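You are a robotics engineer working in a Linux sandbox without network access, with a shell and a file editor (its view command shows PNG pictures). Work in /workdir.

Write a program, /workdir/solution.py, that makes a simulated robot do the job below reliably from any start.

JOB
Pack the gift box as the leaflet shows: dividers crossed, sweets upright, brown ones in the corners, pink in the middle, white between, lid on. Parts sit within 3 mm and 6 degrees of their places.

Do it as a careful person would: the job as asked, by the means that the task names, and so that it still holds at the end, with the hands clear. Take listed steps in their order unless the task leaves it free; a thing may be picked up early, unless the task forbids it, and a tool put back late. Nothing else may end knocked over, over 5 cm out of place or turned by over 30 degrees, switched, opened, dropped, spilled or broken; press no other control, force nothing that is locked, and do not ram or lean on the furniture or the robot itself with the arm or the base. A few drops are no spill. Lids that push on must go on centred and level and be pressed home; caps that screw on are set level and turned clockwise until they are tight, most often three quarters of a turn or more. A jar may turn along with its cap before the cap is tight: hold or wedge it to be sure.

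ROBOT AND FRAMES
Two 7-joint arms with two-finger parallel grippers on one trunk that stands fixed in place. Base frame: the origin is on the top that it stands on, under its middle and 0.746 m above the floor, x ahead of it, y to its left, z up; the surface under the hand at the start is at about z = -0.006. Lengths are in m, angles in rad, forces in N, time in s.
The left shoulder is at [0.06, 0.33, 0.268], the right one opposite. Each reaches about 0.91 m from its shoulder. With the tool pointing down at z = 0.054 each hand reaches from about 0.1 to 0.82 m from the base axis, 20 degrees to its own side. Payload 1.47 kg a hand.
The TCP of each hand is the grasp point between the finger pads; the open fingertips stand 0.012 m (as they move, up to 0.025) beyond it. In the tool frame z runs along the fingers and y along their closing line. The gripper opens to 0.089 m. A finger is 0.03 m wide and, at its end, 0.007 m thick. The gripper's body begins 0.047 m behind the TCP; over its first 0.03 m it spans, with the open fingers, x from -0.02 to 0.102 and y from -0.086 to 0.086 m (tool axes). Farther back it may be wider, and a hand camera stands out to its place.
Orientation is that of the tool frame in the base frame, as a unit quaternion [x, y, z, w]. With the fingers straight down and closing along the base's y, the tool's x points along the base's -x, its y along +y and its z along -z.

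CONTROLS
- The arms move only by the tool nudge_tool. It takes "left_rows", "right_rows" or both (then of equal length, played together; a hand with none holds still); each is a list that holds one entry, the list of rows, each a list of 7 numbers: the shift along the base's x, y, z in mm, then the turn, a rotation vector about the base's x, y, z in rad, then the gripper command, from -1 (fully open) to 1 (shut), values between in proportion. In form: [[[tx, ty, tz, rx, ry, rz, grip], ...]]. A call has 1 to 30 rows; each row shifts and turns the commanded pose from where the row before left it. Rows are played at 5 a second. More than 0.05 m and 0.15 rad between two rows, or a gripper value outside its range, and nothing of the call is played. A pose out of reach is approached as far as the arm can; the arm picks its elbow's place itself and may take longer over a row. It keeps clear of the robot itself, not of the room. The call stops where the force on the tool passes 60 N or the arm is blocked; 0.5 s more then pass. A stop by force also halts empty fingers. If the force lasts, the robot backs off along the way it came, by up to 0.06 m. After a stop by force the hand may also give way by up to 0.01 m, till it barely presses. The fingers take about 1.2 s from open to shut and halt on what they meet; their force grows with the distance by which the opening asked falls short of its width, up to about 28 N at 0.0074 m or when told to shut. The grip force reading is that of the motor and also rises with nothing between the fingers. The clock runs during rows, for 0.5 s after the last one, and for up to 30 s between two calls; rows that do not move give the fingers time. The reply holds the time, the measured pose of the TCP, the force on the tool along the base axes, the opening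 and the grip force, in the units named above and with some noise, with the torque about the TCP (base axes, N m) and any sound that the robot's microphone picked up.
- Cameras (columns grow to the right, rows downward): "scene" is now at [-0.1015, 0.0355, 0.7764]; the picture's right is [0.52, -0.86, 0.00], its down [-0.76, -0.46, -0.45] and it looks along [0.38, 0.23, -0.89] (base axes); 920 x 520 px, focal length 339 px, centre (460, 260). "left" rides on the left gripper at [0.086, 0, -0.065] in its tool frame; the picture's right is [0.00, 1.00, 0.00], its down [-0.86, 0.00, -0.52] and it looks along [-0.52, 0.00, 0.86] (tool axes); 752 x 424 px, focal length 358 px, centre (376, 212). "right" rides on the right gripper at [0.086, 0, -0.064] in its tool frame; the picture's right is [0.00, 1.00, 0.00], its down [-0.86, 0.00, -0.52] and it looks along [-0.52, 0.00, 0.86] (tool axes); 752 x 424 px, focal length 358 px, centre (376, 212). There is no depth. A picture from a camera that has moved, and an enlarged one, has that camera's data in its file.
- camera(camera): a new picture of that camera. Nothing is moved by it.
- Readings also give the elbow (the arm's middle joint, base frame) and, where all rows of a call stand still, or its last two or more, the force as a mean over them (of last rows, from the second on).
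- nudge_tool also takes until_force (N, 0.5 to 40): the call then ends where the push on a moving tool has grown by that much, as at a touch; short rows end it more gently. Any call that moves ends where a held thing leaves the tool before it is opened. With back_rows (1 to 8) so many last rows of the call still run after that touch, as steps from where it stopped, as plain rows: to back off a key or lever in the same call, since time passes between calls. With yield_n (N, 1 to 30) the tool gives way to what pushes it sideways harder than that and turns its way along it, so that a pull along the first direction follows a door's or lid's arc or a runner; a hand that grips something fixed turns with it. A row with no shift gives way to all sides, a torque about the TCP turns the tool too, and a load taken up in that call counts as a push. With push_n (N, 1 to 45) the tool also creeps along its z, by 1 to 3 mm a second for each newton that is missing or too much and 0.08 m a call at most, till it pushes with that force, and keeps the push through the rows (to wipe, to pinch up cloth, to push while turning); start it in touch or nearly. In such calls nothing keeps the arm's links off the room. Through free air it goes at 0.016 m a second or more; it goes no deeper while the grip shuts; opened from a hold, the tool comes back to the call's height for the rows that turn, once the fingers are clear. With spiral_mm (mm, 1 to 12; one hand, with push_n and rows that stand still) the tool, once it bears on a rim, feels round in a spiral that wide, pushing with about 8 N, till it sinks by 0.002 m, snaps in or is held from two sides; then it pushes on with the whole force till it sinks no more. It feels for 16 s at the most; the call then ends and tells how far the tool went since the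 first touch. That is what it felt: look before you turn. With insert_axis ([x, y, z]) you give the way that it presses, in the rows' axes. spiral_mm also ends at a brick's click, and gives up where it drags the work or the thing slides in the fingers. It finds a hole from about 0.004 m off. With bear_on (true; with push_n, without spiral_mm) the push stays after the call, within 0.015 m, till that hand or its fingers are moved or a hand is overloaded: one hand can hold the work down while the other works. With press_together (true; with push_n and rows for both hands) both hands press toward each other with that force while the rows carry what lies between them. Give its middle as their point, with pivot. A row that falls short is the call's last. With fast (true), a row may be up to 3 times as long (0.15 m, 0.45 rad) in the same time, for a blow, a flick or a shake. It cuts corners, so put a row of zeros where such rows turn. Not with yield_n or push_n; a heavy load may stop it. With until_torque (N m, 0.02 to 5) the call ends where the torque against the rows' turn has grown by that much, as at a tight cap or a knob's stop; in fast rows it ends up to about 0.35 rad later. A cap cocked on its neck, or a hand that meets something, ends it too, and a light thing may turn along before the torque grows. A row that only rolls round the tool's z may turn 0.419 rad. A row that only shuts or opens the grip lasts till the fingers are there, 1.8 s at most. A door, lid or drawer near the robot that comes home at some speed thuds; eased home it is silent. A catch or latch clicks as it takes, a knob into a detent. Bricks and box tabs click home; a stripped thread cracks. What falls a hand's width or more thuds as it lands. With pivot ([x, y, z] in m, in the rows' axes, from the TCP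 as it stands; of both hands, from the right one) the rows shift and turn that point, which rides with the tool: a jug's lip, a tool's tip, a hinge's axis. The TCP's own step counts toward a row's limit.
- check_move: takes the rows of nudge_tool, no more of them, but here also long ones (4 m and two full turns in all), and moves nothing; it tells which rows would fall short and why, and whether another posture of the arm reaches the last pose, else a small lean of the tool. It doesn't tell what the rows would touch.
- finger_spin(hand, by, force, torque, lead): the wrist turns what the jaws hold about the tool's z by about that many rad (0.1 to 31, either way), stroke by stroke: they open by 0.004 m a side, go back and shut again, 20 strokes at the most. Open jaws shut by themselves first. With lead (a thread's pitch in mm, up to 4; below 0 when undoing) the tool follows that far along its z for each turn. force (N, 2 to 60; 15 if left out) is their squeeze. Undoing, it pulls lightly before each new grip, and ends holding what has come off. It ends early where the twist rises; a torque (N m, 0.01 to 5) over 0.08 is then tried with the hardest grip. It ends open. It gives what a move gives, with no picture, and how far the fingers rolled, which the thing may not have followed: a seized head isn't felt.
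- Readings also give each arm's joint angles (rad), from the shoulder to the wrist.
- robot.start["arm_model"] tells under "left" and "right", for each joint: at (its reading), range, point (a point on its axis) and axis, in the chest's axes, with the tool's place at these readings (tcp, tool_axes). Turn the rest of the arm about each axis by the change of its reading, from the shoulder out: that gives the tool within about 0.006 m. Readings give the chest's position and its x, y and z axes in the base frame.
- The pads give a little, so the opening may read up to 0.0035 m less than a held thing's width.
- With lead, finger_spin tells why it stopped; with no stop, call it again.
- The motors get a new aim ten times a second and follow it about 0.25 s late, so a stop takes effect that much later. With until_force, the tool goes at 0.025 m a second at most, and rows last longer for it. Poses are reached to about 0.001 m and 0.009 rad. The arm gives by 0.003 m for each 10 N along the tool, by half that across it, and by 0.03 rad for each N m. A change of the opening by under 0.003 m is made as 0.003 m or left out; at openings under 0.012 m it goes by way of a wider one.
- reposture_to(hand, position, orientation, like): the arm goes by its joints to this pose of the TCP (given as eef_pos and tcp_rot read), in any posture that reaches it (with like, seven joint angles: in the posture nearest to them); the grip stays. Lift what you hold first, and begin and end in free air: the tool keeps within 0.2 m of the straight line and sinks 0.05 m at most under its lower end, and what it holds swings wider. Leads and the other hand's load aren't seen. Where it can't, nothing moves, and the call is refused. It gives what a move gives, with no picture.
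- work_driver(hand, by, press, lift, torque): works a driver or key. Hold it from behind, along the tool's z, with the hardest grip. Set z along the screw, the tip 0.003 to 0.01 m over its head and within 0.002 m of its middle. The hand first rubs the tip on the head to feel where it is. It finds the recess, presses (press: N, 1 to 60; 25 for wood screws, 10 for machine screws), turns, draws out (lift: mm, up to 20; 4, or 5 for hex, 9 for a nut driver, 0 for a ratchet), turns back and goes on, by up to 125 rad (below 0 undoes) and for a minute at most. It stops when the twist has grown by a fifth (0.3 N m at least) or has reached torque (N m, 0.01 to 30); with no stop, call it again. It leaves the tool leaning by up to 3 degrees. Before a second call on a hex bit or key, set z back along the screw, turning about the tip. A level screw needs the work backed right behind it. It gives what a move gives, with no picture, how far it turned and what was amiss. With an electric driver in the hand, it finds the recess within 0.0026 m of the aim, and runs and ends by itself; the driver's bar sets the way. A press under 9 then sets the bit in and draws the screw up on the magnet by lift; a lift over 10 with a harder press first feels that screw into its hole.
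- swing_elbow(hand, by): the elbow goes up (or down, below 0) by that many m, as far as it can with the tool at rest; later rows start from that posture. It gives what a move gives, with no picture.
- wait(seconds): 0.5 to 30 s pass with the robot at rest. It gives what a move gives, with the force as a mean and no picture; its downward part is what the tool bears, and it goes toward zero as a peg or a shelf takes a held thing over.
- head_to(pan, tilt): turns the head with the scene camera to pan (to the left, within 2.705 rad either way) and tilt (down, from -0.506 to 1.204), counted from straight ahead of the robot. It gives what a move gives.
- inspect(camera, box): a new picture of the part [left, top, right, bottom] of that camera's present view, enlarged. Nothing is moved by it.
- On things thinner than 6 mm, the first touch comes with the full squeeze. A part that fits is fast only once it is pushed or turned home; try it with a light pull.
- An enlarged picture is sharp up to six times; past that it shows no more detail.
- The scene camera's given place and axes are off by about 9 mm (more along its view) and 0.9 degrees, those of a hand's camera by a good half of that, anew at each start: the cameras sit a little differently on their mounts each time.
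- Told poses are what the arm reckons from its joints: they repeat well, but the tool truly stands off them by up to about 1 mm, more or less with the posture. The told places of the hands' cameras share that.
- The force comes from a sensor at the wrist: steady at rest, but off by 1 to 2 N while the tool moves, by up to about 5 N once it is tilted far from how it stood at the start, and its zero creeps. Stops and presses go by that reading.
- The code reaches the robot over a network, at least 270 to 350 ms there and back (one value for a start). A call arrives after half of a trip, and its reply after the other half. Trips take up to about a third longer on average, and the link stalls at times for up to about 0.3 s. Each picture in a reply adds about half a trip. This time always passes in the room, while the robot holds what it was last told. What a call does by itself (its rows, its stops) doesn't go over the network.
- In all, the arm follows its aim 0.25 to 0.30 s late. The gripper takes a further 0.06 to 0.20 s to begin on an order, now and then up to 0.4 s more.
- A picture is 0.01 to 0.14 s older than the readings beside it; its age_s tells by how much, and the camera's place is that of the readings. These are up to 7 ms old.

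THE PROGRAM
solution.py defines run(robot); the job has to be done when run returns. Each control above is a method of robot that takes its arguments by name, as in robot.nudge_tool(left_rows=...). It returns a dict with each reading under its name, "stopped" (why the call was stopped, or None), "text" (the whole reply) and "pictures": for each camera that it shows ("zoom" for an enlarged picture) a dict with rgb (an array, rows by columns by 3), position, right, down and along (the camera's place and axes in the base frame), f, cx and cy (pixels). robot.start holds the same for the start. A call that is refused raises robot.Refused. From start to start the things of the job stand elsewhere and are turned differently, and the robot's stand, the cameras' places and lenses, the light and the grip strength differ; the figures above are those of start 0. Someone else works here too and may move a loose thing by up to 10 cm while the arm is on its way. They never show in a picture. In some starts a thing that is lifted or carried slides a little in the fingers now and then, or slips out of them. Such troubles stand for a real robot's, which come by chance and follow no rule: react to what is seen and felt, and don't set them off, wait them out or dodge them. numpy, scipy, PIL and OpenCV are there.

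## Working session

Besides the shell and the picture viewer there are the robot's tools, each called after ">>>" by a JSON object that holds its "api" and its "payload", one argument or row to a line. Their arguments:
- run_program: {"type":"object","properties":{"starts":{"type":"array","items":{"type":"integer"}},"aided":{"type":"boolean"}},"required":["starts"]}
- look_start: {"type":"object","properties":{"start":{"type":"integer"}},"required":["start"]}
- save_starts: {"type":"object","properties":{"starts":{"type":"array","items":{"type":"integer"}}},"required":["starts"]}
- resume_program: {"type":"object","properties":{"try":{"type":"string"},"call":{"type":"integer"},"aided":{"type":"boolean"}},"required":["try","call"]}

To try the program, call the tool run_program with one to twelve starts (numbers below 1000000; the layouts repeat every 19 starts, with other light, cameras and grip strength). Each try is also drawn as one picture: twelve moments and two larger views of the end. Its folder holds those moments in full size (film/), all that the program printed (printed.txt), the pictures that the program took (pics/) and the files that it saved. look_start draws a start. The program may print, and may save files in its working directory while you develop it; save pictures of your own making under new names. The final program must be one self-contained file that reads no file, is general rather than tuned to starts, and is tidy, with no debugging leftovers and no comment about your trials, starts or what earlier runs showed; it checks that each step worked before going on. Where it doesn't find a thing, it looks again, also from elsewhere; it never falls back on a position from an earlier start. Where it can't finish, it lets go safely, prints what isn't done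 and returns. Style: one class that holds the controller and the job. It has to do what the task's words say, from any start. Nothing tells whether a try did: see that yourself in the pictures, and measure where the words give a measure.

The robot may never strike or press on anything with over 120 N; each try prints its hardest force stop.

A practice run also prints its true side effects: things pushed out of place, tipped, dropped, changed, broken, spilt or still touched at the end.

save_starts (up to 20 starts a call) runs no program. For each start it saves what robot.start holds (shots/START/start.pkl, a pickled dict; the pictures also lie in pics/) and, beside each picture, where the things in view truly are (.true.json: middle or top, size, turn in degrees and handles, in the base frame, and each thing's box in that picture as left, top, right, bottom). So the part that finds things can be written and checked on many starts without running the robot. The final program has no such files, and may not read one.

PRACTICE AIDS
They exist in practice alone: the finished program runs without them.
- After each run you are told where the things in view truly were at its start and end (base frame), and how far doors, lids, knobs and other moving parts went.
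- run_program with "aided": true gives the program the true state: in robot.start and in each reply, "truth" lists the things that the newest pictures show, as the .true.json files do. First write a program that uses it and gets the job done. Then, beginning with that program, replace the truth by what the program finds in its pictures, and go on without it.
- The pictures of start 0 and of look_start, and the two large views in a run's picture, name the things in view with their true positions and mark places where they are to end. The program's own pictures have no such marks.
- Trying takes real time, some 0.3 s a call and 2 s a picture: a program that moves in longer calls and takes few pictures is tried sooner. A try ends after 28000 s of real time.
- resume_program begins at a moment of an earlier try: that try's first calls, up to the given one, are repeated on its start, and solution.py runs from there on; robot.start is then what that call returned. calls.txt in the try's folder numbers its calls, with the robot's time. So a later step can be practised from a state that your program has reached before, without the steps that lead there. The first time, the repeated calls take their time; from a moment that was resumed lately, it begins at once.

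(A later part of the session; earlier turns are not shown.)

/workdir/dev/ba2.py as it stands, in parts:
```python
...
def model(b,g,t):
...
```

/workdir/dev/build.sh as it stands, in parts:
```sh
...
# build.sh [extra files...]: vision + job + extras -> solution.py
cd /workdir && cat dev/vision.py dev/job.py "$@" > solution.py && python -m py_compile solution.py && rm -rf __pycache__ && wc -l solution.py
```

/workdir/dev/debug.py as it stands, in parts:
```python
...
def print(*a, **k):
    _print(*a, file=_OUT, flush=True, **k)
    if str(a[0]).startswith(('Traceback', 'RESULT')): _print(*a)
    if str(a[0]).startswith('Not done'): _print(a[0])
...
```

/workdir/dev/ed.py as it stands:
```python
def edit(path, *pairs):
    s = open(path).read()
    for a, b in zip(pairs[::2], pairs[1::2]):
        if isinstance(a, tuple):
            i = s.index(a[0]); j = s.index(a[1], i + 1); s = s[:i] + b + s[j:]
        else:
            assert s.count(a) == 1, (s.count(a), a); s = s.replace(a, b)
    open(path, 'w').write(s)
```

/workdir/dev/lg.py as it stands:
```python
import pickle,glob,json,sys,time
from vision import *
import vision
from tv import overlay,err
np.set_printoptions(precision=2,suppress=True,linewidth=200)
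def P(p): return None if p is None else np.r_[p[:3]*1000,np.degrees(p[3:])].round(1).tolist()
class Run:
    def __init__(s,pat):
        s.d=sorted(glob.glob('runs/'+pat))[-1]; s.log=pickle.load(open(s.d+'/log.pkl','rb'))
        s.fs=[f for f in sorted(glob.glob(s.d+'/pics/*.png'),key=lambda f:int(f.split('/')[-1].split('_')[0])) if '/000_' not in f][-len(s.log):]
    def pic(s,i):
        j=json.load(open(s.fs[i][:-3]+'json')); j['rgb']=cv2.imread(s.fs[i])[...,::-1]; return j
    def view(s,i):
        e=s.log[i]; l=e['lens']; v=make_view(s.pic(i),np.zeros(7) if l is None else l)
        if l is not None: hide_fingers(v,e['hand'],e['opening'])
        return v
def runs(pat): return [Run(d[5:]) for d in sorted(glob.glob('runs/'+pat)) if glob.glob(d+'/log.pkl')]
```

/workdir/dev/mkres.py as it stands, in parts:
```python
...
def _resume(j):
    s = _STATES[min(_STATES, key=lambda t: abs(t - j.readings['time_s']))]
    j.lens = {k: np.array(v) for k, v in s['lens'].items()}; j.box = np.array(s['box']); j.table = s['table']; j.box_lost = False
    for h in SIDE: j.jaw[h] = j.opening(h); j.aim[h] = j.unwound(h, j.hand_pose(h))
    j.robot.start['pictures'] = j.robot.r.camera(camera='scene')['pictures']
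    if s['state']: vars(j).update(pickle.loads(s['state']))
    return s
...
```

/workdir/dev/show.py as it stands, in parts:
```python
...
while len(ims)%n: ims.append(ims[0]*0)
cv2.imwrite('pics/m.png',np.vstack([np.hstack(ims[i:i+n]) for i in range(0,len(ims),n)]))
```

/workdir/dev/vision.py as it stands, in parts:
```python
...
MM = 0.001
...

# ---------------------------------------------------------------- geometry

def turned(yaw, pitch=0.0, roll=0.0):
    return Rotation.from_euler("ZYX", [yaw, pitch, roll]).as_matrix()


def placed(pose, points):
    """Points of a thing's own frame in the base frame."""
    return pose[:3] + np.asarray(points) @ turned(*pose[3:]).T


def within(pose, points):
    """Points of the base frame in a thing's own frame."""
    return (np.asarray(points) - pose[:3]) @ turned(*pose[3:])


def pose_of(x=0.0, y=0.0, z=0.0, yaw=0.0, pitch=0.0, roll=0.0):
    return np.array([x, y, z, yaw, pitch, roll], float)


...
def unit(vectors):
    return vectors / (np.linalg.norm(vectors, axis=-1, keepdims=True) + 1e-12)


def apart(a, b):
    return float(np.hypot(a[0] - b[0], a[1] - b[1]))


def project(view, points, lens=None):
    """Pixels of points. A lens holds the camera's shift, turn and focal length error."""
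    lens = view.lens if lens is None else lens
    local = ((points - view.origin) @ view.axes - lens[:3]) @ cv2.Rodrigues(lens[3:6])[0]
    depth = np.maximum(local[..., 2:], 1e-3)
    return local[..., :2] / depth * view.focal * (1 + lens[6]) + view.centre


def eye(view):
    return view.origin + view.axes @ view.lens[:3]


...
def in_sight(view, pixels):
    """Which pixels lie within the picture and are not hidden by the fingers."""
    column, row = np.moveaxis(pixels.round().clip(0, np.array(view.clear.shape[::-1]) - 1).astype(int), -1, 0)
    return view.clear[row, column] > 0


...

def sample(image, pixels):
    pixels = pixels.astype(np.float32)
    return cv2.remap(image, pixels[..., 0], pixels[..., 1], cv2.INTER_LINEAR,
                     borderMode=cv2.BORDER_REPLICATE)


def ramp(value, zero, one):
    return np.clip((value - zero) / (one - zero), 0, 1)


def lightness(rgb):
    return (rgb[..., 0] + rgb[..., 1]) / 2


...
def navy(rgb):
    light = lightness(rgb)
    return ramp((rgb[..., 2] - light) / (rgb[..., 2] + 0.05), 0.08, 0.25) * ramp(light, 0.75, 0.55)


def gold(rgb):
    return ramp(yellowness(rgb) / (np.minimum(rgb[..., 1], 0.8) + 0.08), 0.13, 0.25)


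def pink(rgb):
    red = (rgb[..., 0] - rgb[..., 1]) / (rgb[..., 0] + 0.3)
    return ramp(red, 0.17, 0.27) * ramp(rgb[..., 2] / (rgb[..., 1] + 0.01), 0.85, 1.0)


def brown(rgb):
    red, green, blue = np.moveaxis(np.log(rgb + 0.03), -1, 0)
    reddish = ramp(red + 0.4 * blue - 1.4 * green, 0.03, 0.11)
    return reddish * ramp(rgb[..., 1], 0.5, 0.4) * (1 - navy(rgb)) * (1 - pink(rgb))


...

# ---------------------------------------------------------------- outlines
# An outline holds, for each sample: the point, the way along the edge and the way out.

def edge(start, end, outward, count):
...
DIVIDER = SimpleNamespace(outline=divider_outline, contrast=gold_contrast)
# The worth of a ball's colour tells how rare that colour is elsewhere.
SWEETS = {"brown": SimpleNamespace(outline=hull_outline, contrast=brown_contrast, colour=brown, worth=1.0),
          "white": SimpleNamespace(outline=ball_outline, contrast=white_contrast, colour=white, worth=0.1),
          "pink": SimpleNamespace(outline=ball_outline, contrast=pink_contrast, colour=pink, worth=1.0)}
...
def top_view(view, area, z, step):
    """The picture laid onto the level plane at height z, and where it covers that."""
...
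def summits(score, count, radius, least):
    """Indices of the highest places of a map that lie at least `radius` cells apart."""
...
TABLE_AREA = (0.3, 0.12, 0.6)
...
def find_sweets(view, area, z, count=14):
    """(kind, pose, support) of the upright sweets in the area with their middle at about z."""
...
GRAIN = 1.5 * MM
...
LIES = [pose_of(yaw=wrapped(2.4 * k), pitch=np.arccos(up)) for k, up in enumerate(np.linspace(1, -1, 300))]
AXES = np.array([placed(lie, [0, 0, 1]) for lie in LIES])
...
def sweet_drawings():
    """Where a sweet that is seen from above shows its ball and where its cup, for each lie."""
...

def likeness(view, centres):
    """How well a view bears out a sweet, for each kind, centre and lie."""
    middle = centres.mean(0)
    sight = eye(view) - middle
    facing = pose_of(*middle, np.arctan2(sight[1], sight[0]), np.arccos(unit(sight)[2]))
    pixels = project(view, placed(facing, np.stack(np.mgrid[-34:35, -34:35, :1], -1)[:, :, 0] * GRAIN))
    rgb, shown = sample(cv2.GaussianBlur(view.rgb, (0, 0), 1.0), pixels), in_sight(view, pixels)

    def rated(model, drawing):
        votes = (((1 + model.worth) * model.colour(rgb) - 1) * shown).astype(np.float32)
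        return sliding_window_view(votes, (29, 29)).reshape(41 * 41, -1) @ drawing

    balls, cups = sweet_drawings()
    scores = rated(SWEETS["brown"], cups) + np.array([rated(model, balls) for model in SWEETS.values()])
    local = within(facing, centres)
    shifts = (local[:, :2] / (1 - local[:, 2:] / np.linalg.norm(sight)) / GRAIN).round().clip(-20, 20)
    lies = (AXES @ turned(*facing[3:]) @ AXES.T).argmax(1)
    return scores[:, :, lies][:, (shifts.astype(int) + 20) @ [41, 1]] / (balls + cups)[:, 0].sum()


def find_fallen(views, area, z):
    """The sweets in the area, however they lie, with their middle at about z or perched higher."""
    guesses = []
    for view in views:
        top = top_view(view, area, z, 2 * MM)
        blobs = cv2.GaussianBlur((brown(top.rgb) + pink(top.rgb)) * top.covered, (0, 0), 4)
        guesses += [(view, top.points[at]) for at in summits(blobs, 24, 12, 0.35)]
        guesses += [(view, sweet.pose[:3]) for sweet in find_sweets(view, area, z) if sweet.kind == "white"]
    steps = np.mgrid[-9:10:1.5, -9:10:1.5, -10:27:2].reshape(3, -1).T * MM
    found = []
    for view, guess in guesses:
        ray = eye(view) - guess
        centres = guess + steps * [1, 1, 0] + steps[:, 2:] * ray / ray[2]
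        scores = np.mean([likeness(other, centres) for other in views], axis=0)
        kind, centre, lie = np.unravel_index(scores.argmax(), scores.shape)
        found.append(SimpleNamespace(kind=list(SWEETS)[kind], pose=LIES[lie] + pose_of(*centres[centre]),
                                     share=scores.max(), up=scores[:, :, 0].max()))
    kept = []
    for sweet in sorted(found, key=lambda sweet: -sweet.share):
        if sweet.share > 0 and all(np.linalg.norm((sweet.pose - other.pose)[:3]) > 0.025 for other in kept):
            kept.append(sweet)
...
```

>>> {"api": "resume_program", "payload": {
  "try": "055_start28",
  "call": 276,
  "aided": true
}}

```text
start 28: the program ran to its end; ended at 787 s after 72 calls; force stops 0; side effects: none; picture: runs/056_start28/film.png
truly, at the start (base frame, m): 
truly, at the end (base frame, m): gift box middle [0.306, 0.019, 0.013], turned -74.0 degrees; gold divider middle [0.283, 0.013, 0.008], turned -74.0 degrees; gold divider middle [0.33, 0.026, 0.008], turned -74.0 degrees; gold divider middle [0.3, 0.042, 0.008], turned -164.0 degrees; gold divider middle [0.313, -0.004, 0.008], turned -165.0 degrees; chocolate sweet middle [0.3, 0.065, 0.013], turned 97.0 degrees; chocolate sweet middle [0.247, 0.057, 0.013], turned -35.0 degrees; chocolate sweet middle [0.215, -0.272, 0.013], turned -136.0 degrees; chocolate sweet middle [0.211, -0.078, 0.009], turned -114.0 degrees; coconut sweet middle [0.254, -0.263, 0.013], turned 30.0 degrees; coconut sweet middle [0.282, -0.283, 0.013], turned 7.0 degrees; coconut sweet middle [0.435, -0.089, 0.009], turned -132.0 degrees; coconut sweet middle [0.309, -0.231, 0.013], turned -76.0 degrees; strawberry sweet middle [0.344, -0.296, 0.013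], turned 149.0 degrees; gift box lid middle [0.352, 0.472, 0.014], turned -59.0 degrees; steel sweet tray middle [0.294, -0.22, -0.003], turned -102.0 degrees
```

>>> {"api": "resume_program", "payload": {
  "try": "055_start32",
  "call": 258,
  "aided": true
}}

```text
start 32: the program ran to its end; ended at 705 s after 57 calls; force stops 0; side effects: none; picture: runs/057_start32/film.png
truly, at the start (base frame, m): 
truly, at the end (base frame, m): gift box middle [0.388, -0.037, 0.015], turned 97.0 degrees; gold divider middle [0.364, -0.039, 0.01], turned -83.0 degrees; gold divider middle [0.412, -0.034, 0.01], turned -83.0 degrees; gold divider middle [0.385, -0.013, 0.01], turned 7.0 degrees; gold divider middle [0.391, -0.06, 0.01], turned 7.0 degrees; chocolate sweet middle [0.247, -0.121, 0.011], turned -29.0 degrees; chocolate sweet middle [0.414, -0.262, 0.015], turned -133.0 degrees; chocolate sweet middle [0.329, -0.338, 0.015], turned -113.0 degrees; chocolate sweet middle [0.222, -0.102, 0.011], turned -128.0 degrees; coconut sweet middle [0.427, -0.198, 0.015], turned 115.0 degrees; coconut sweet middle [0.392, -0.329, 0.015], turned 28.0 degrees; coconut sweet middle [0.386, -0.032, 0.015], turned 104.0 degrees; coconut sweet middle [0.4, -0.076, 0.014], turned 79.0 degrees; strawberry sweet middle [0.456, -0.321, 0.015], turned 169.0 degrees; gift box lid middle [0.234, 0.38, 0.016], turned -86.0 degrees; steel sweet tray middle [0.384, -0.266, -0.001], turned -82.0 degrees
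```

>>> {"api": "resume_program", "payload": {
  "try": "055_start37",
  "call": 283,
  "aided": true
}}

```text
start 37: the program ran to its end; ended at 761 s after 57 calls; force stops 0; side effects: none; picture: runs/058_start37/film.png
truly, at the start (base frame, m): 
truly, at the end (base frame, m): gift box middle [0.335, 0.047, 0.019], turned -76.0 degrees; gold divider middle [0.311, 0.041, 0.014], turned -76.0 degrees; gold divider middle [0.358, 0.053, 0.014], turned -76.0 degrees; gold divider middle [0.329, 0.07, 0.014], turned -166.0 degrees; gold divider middle [0.34, 0.024, 0.014], turned -166.0 degrees; chocolate sweet middle [0.349, 0.002, 0.018], turned 117.0 degrees; chocolate sweet middle [0.402, 0.006, 0.018], turned -92.0 degrees; chocolate sweet middle [0.387, 0.066, 0.018], turned 118.0 degrees; chocolate sweet middle [0.2, 0.046, 0.014], turned -105.0 degrees; coconut sweet middle [0.251, -0.258, 0.019], turned -157.0 degrees; coconut sweet middle [0.403, -0.268, 0.014], turned -54.0 degrees; coconut sweet middle [0.244, -0.085, 0.018], turned -99.0 degrees; coconut sweet middle [0.376, -0.206, 0.02], turned 89.0 degrees; strawberry sweet middle [0.314, -0.284, 0.018], turned 144.0 degrees; gift box lid middle [0.511, 0.436, 0.019], turned -163.0 degrees; steel sweet tray middle [0.278, -0.196, 0.003], turned -113.0 degrees
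```

>>> {"api": "resume_program", "payload": {
  "try": "055_start22",
  "call": 258,
  "aided": true
}}

```text
start 22: the program ran to its end; ended at 666 s after 57 calls; force stops 0; side effects: none; picture: runs/059_start22/film.png
truly, at the start (base frame, m): 
truly, at the end (base frame, m): gift box middle [0.365, 0.003, 0.018], turned 101.0 degrees; gold divider middle [0.341, -0.002, 0.013], turned -79.0 degrees; gold divider middle [0.388, 0.008, 0.013], turned -79.0 degrees; gold divider middle [0.36, 0.027, 0.013], turned -169.0 degrees; gold divider middle [0.369, -0.021, 0.013], turned -169.0 degrees; chocolate sweet middle [0.37, 0.007, 0.018], turned 130.0 degrees; chocolate sweet middle [0.418, 0.021, 0.017], turned -165.0 degrees; chocolate sweet middle [0.419, -0.036, 0.018], turned -176.0 degrees; chocolate sweet middle [0.254, -0.01, 0.014], turned -14.0 degrees; coconut sweet middle [0.445, -0.176, 0.018], turned -33.0 degrees; coconut sweet middle [0.384, -0.296, 0.018], turned 10.0 degrees; coconut sweet middle [0.237, -0.127, 0.014], turned 29.0 degrees; coconut sweet middle [0.421, -0.198, 0.018], turned 131.0 degrees; strawberry sweet middle [0.447, -0.307, 0.018], turned 151.0 degrees; steel sweet tray middle [0.395, -0.233, 0.002], turned -100.0 degrees
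```

```bash
cd /workdir && cat > dev/q2.py <<'E'
from lg import *
def flecks(rgb):
    g=cv2.GaussianBlur(np.log(lightness(rgb)+0.1),(0,0),0.7)
    return np.sqrt(cv2.cornerMinEigenVal(g,5,3).clip(0))
ims=[]
for r in runs('05[6-9]_*'):
    for i,e in list(enumerate(r.log))[1::4]:
        v=r.view(i); S=[t for t in r.log[i-1]['truth'] if t['name'].endswith('sweet')]
        if not S: continue
        t=min(S,key=lambda t:apart(t['centre'],e['hand']))
        middle=np.array(t['centre']); sight = unit(eye(v) - middle)
        facing = pose_of(*middle, np.arctan2(sight[1], sight[0]), np.arccos(sight[2]))
        px = project(v, placed(facing, np.mgrid[-90:90, -90:90, 0:1][..., 0].transpose(1, 2, 0) * .0003))
        rgb=sample(cv2.GaussianBlur(v.rgb, (0, 0), 1.0), px)
        a=np.ascontiguousarray((rgb.clip(0,2)**.7*200).clip(0,255).astype(np.uint8)[...,::-1]); cv2.putText(a,'%s t%d'%(r.d[14:],t['tilt']),(2,12),0,.45,(0,255,255),1)
        ims.append(np.hstack([a,cv2.applyColorMap((flecks(rgb)*255/.03).clip(0,255).astype(np.uint8),cv2.COLORMAP_TURBO)]))
print(v.rgb.shape,v.focal)
while len(ims)%4: ims.append(ims[0]*0)
cv2.imwrite('pics/m.png',np.vstack([np.hstack(ims[i:i+4]) for i in range(0,len(ims),4)]))
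E
python dev/q2.py
```

```text
(424, 752, 3) 1077.4
```

View /workdir/pics/m.png

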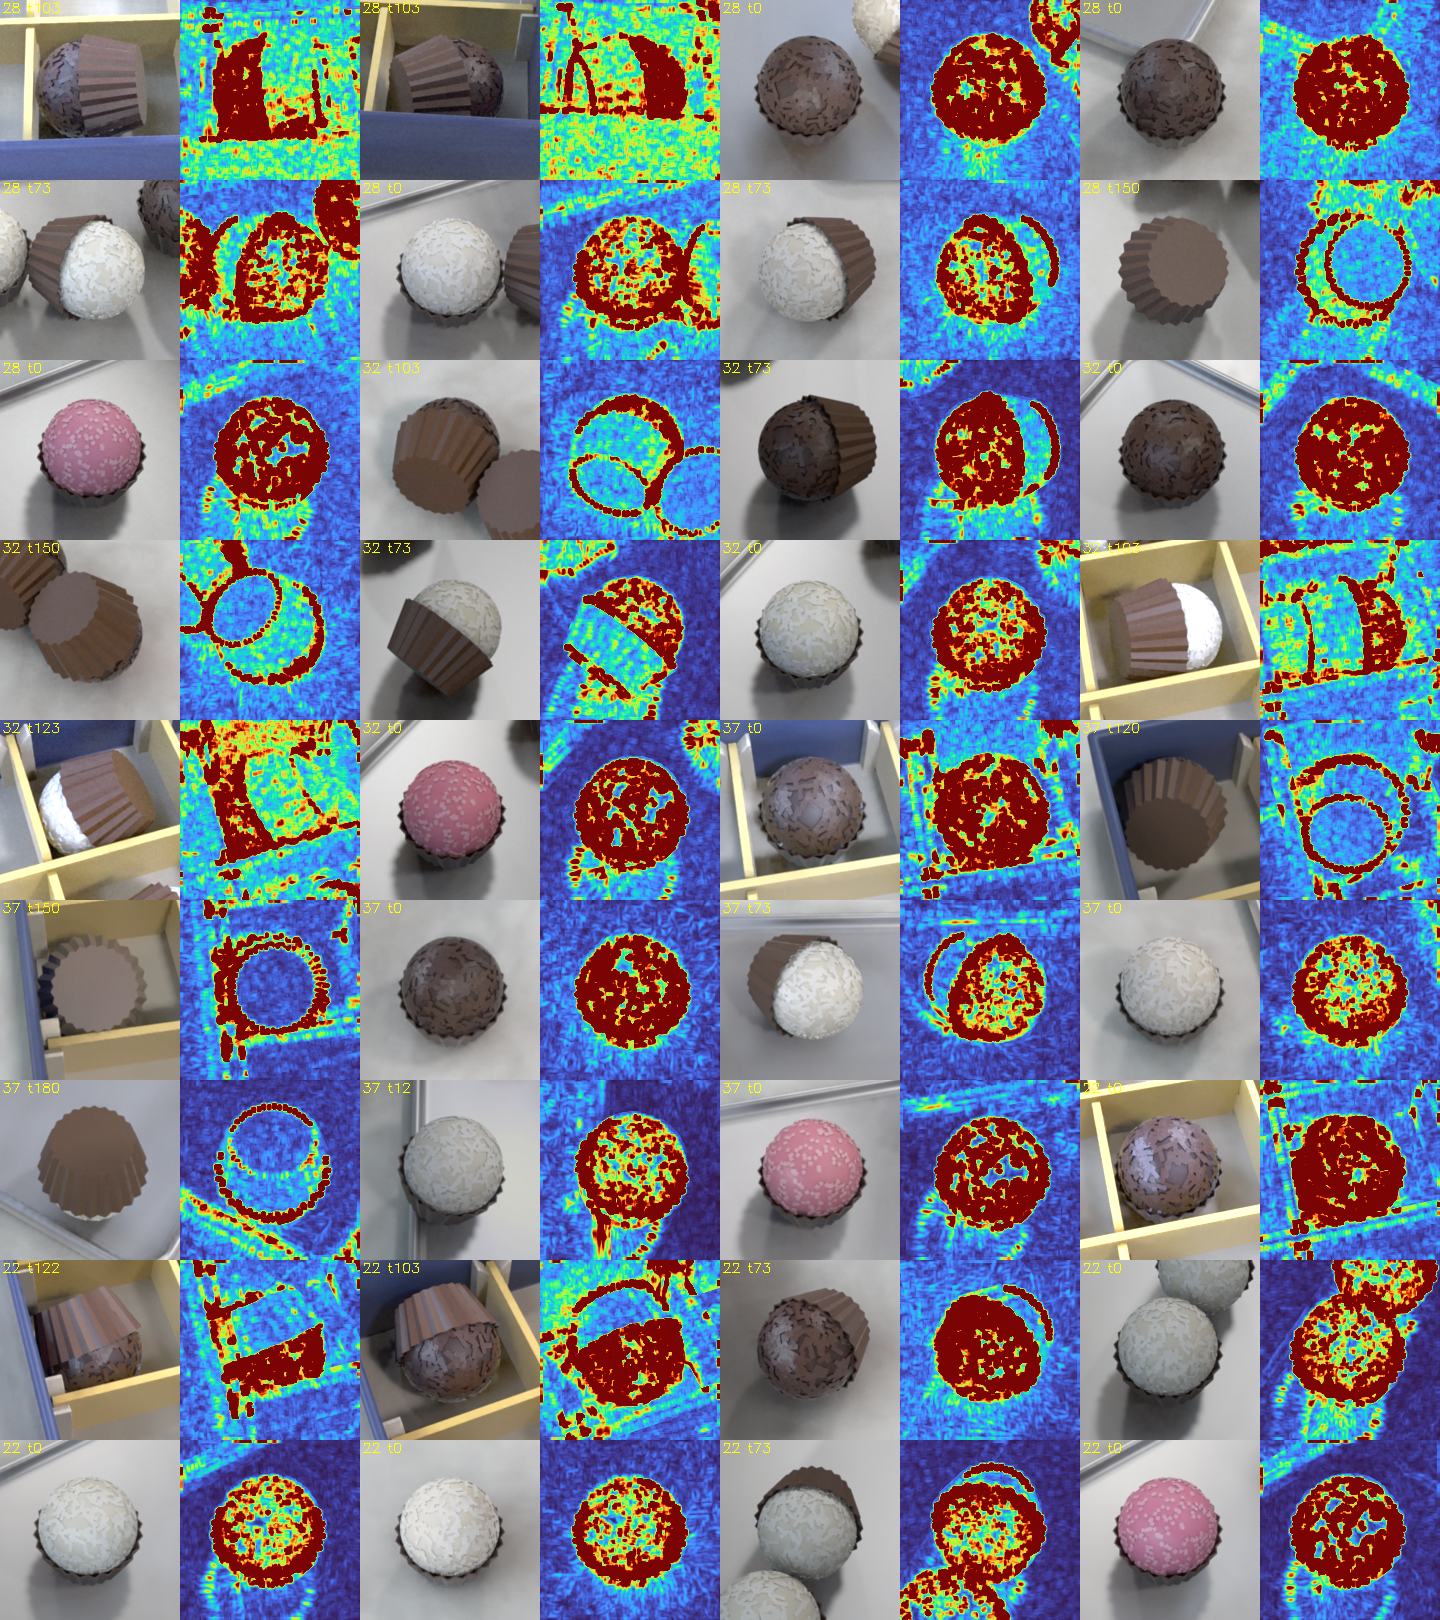

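```bash
cd /workdir
cat > dev/e1.py <<'E'
from ed import edit
edit('dev/vision.py',
("# The worth of a ball's", '\n\n# ------'), '''SWEETS = {"brown": SimpleNamespace(outline=hull_outline, contrast=brown_contrast, colour=brown),
          "white": SimpleNamespace(outline=ball_outline, contrast=white_contrast, colour=white),
          "pink": SimpleNamespace(outline=ball_outline, contrast=pink_contrast, colour=pink)}
''',
'def sample(image', '''def balanced_like(wide, close):
    """An enlarged view, in the colours that the same things have in the whole view."""
    corner = (wide.centre - close.centre * wide.focal / close.focal).round().clip(0).astype(int)
    height, width = (np.array(close.clear.shape) * wide.focal / close.focal).astype(int)
    close.rgb *= wide.rgb[corner[1]:, corner[0]:][:height, :width].mean((0, 1)) / close.rgb.mean((0, 1))
    return close


def sample(image''',
'''

# ---------------------------------------------------------------- outlines''', '''

def flecked(rgb):
    """Where a picture shows the sprinkles of a ball, and not plain faces or the pleats of a cup."""
    corners = cv2.cornerMinEigenVal(cv2.GaussianBlur(np.log(lightness(rgb) + 0.4), (0, 0), 0.8), 5)
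    return cv2.medianBlur((255 * ramp(np.sqrt(corners.clip(0)), 0.007, 0.013)).astype(np.uint8), 13) / 255


# ---------------------------------------------------------------- outlines''')
s=open('dev/vision.py').read()
s=s[:s.index('def likeness(')]+'''def likeness(view, centres):
    """How well an enlarged view bears out a sweet, for each kind, centre and lie."""
    middle = centres.mean(0)
    sight = eye(view) - middle
    facing = pose_of(*middle, np.arctan2(sight[1], sight[0]), np.arccos(unit(sight)[2]))
    grid = np.stack(np.mgrid[-137.5:138, -137.5:138, :1], -1)[:, :, 0]
    pixels = project(view, placed(facing, grid * GRAIN / 4))
    rgb = sample(cv2.GaussianBlur(view.rgb, (0, 0), 1.0), pixels)
    rough = flecked(rgb)

    def rated(colour, texture, drawings):
        votes = (colour(cv2.blur(rgb, (3, 3))) * (0.8 + 1.2 * texture) - 1) * in_sight(view, pixels)
        votes = cv2.resize(votes.astype(np.float32), (69, 69), interpolation=cv2.INTER_AREA)
        return sliding_window_view(votes, (29, 29)).reshape(41 * 41, -1) @ drawings

    balls, cups = sweet_drawings()
    scores = rated(brown, 1 - rough, cups) + np.array([rated(model.colour, rough, balls) for model in SWEETS.values()])
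    local = within(facing, centres)
    shifts = (local[:, :2] / (1 - local[:, 2:] / np.linalg.norm(sight)) / GRAIN).round().clip(-20, 20)
    lies = (AXES @ turned(*facing[3:]) @ AXES.T).argmax(1)
    return scores[:, :, lies][:, (shifts.astype(int) + 20) @ [41, 1]] / (balls + cups)[:, 0].sum()


def recognise(views, spot):
    """The kind and the pose of the sweet that the first of some enlarged views shows at a spot, or None."""
    ray = eye(views[0]) - spot[:3]
    steps = np.mgrid[-15:16:1.5, -15:16:1.5, -8:27:1.5].reshape(3, -1).T * MM
    centres = spot[:3] + steps * [1, 1, 0] + steps[:, 2:] * ray / ray[2]
    scores = np.mean([likeness(view, centres) for view in views], axis=0)
    kind, centre, lie = np.unravel_index(scores.argmax(), scores.shape)
    sweet = SimpleNamespace(kind=list(SWEETS)[kind], pose=LIES[lie] + pose_of(*centres[centre]), share=scores.max())
    return sweet if sweet.share > 0.2 else None


def sweet_spots(view, area, z):
    """Where in the area there seem to be sweets, upright or not."""
    spots = [sweet.pose for sweet in find_sweets(view, area, z, 24)]
    top = top_view(view, area, z, 2 * MM)
    colour = ((brown(top.rgb) + pink(top.rgb)) * top.covered).astype(np.float32)
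    blobs = cv2.GaussianBlur(colour, (0, 0), 3.5) - 0.7 * cv2.GaussianBlur(colour, (0, 0), 12)
    others = [pose_of(*top.points[at]) for at in summits(blobs, 16, 12, 0.35)]
    return spots + [other for other in others if all(apart(other, spot) > 0.018 for spot in spots)]
'''
open('dev/vision.py','w').write(s)
E
python dev/e1.py && cat > dev/tf.py <<'E'
from lg import *
K=dict(cho='brown',coc='white',str='pink')
for r in runs('05[6-9]_*'):
    z=r.log[-1]['table']+.021
    T=list({tuple(np.round(t['centre'],2)):t for e in r.log for t in e['truth'] if t['name'].endswith('sweet')}.values())
    for i in range(0,len(r.log),4):
        h=r.log[i]['hand']; t=min(T,key=lambda t:apart(t['centre'],h)); c=np.array(t['centre'])
        W=[r.view(i),r.view(i+2)]; Z=[balanced_like(W[0],r.view(i+1)),balanced_like(W[1],r.view(i+3))]
        t0=time.time(); S=sweet_spots(W[0],(*h[:2],.1),z); g=min(S,key=lambda s:apart(s,h),default=None)
        if g is None or apart(g,h)>.025: print('NO SPOT',end=' '); g=pose_of(*h[:2],z)
        s=recognise(Z,g)
        fa=[(p[:2]*1000).astype(int) for p in S if min(apart(p,t['centre']) for t in T)>.02]
        if s is None: print(r.d[14:],i,'NONE',t['name'],t['tilt']); continue
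        bad=s.kind!=K[t['name'][:3]] or abs(np.degrees(s.pose[4])-t['tilt'])>18
        print(r.d[14:],i,'%s%s%d>%s%d spot %d %s %.2f %.1fs'%('!!' if bad else '',t['name'][:3],t['tilt'],s.kind[0],np.degrees(s.pose[4]),apart(g,c)*1000,((s.pose[:3]-c)*1000).round().astype(int),s.share,time.time()-t0),*fa)
for r in runs('055_*')+runs('048_*')[:4]:
    i=[i for i,e in enumerate(r.log) if e['cam']=='scene'][-1]; z=r.log[-1]['table']+.021
    T=list({tuple(np.round(t['centre'],2)):t for e in r.log[i:] for t in e['truth'] if t['name'].endswith('sweet')}.values())
    def rep(S,T,tol): return 'missed %s false %s'%([(t['name'][:3],t['tilt']) for t in T if min([apart(p,t['centre']) for p in S]+[1])>tol],[(p[:2]*1000).astype(int).tolist() for p in S if min(apart(p,t['centre']) for t in TT)>tol])
    TT=T; b=r.log[-1]['box']; ins=lambda p:abs(within(b,p[:3])[:2]).max()<.075
    print(r.d[5:],'HEAD',rep([p for p in sweet_spots(r.view(i),TABLE_AREA,z) if not ins(p)],[t for t in T if not ins(np.array(t['centre']))],.032),
          *['| '+rep([p for p in sweet_spots(r.view(k),(*b[:2],.12),z) if ins(p)],[t for t in T if ins(np.array(t['centre']))],.02) for k in (-3,-2,-1) if '055' in r.d])
E
python dev/tf.py
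```

```text
28 0 cho103>b95 spot 2 [1 0 1] 0.69 0.4s
28 4 cho103>b100 spot 2 [-1  0  4] 0.48 0.2s
28 8 cho0>b0 spot 0 [-1  0  0] 0.69 0.2s
28 12 !!cho0>b19 spot 1 [0 0 1] 0.63 0.2s
28 16 coc73>w71 spot 2 [-1  2  2] 0.55 0.2s
28 20 coc0>w14 spot 0 [-1 -1  2] 0.58 0.2s
28 24 coc73>w69 spot 13 [1 2 5] 0.61 0.2s
28 28 !!coc150>w113 spot 0 [ 2 -4  2] 0.47 0.3s [ 228 -257] [ 340 -317]
28 32 str0>p0 spot 0 [-1  0  4] 0.40 0.2s [ 365 -315]
32 0 cho103>b97 spot 4 [-13  16  -1] 0.57 0.2s
32 4 cho73>b66 spot 4 [ 1  0 -1] 0.69 0.3s
32 8 cho0>b0 spot 0 [ 0  1 -2] 0.67 0.2s
32 12 cho150>b144 spot 0 [ 1 -1 -1] 0.66 0.2s
32 16 coc73>w71 spot 9 [-2  0  0] 0.68 0.2s [ 458 -297]
32 20 coc0>w0 spot 0 [ 0 -1  2] 0.62 0.3s
32 24 coc103>w102 spot 5 [1 0 0] 0.50 0.3s [348 -34]
32 28 coc123>w123 spot 6 [0 0 3] 0.48 0.3s [ 429 -174]
32 32 str0>p0 spot 0 [0 0 4] 0.51 0.2s
37 0 cho0>b0 spot 0 [0 1 1] 0.59 0.2s
37 4 cho120>b121 spot 0 [-1 -1  1] 0.58 0.2s
37 8 cho150>b152 spot 1 [ 0 -1  0] 0.37 0.2s [337  55]
37 12 !!cho0>b27 spot 0 [-2  1  1] 0.59 0.3s
37 16 coc73>w63 spot 1 [-2  2  3] 0.65 0.2s
37 20 coc0>w16 spot 0 [0 1 6] 0.61 0.2s [ 337 -300]
37 24 !!coc180>w106 spot 2 [ 6 -1  3] 0.58 0.2s
37 28 coc12>w0 spot 1 [-3  1  6] 0.61 0.2s
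37 32 str0>p0 spot 0 [-1  1  5] 0.43 0.2s
22 0 !!cho0>b31 spot 0 [1 0 0] 0.73 0.2s
22 4 cho122>b120 spot 3 [0 1 0] 0.61 0.4s
22 8 cho103>b103 spot 4 [1 0 0] 0.69 0.2s
22 12 cho73>b61 spot 0 [2 0 1] 0.72 0.2s
22 16 coc0>w16 spot 0 [0 0 6] 0.58 0.2s [ 395 -275]
22 20 coc0>w0 spot 1 [ 0 -1  4] 0.62 0.2s
22 24 coc0>w0 spot 0 [ 0 -1  2] 0.63 0.2s
22 28 coc73>w67 spot 5 [2 1 0] 0.64 0.2s
22 32 str0>p0 spot 0 [ 0 -1  1] 0.50 0.2s
055_start20 HEAD missed [] false [] | missed [] false [] | missed [] false [[326, 40]] | missed [] false [[357, 51]]
055_start22 HEAD missed [] false [] | missed [] false [] | missed [] false [] | missed [] false []
055_start28 HEAD missed [] false [] | missed [] false [] | missed [] false [] | missed [] false []
055_start32 HEAD missed [] false [] | missed [] false [] | missed [] false [[349, -33]] | missed [] false []
055_start33 HEAD missed [('coc', 70)] false [[548, -17]] | missed [] false [] | missed [] false [] | missed [] false [[336, 31], [382, -22]]
055_start37 HEAD missed [('coc', 0)] false [] | missed [] false [] | missed [] false [] | missed [] false []
048_start1 HEAD missed [] false []
048_start14 HEAD missed [] false []
048_start18 HEAD missed [] false []
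048_start3 HEAD missed [] false []
```

```bash
cd /workdir && cat > dev/q2.py <<'E'
from lg import *
import inspect as I
K=dict(cho='brown',coc='white',str='pink'); D=[]
for r in runs('05[6-9]_*'):
    z=r.log[-1]['table']+.021
    T=list({tuple(np.round(t['centre'],2)):t for e in r.log for t in e['truth'] if t['name'].endswith('sweet')}.values())
    for i in range(0,len(r.log),4):
        h=r.log[i]['hand']; t=min(T,key=lambda t:apart(t['centre'],h))
        W=[r.view(i),r.view(i+2)]; Z=[balanced_like(W[0],r.view(i+1)),balanced_like(W[1],r.view(i+3))]
        D.append((Z,min(sweet_spots(W[0],(*h[:2],.1),z),key=lambda s:apart(s,h)),t))
src=I.getsource(likeness)
exec(I.getsource(recognise).replace('-15:16','-12:13'),vars(vision))
for ab,ac,dk in ((.8,.8,0),(.3,.8,0),(.3,1.2,0),(.3,1.2,.5),(.0,1.2,.5),(.3,1.5,.5),(.3,1.2,.7),(.5,1.0,.7)):
    s=src.replace('def rated(colour, texture,','def rated(a, colour, texture,').replace('(0.8 + 1.2 * texture)','(a + (2-a) * texture)').replace('rated(brown,','rated(%f, lambda c: np.maximum(brown(c), %f*ramp(lightness(c),.45,.3)*(1-navy(c))*(1-gold(c))),'%(ac,dk)).replace('rated(model.colour','rated(%f, model.colour'%ab)
    exec(s,vars(vision)); E=[]
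    for Z,g,t in D:
        s=vision.recognise(Z,g); E.append([t['tilt'],np.degrees(s.pose[4])-t['tilt'],apart(s.pose,t['centre'])*1e3,(s.pose[2]-t['centre'][2])*1e3,s.share,s.kind!=K[t['name'][:3]]] if s else [t['tilt'],99,0,0,0,1])
    E=np.array(E); u=E[:,0]==0
    print(ab,ac,dk,'up',np.sort(E[u,1])[-3:].round(),'tip',np.sort(E[~u,1])[[0,1,2,-1]].round(),'xy',np.sort(E[:,2])[[18,-2,-1]],'z',np.sort(E[:,3])[[0,18,-2,-1]],'share %.2f'%E[:,4].min(),'kind',E[:,5].sum())
E
python dev/q2.py
```

```text
0.8 0.8 0 up [20. 28. 31.] tip [-74. -37. -12.   2.] xy [1.15 4.8  5.79] z [-2.01  1.21  6.09  7.91] share 0.37 kind 0.0
0.3 0.8 0 up [20. 28. 31.] tip [-37. -20. -12.   2.] xy [1.25 3.09 4.8 ] z [-2.01  1.21  6.09  7.91] share 0.36 kind 0.0
0.3 1.2 0 up [16. 20. 28.] tip [-20. -12. -11.  10.] xy [1.25 2.63 3.09] z [-2.94  1.21  6.09  7.91] share 0.42 kind 0.0
0.3 1.2 0.5 up [16. 20. 28.] tip [-17. -15. -12.  19.] xy [1.25 3.09 4.06] z [-2.58  1.21  6.09  7.91] share 0.43 kind 0.0
0.0 1.2 0.5 up [16. 20. 28.] tip [-12. -11.  -7.  19.] xy [1.1  2.84 4.06] z [-2.58  1.15  6.09  7.91] share 0.43 kind 0.0
0.3 1.5 0.5 up [15. 16. 28.] tip [-11. -10.  -7.  19.] xy [1.15 2.84 4.06] z [-2.58  1.21  6.09  7.91] share 0.46 kind 0.0
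0.3 1.2 0.7 up [16. 20. 28.] tip [-15. -11. -10.  19.] xy [1.1  2.84 4.06] z [-5.78  1.17  6.09  7.91] share 0.44 kind 0.0
0.5 1.0 0.7 up [20. 25. 28.] tip [-15. -13. -12.  19.] xy [1.26 3.09 3.85] z [-5.78  1.15  6.09  7.91] share 0.43 kind 0.0
```

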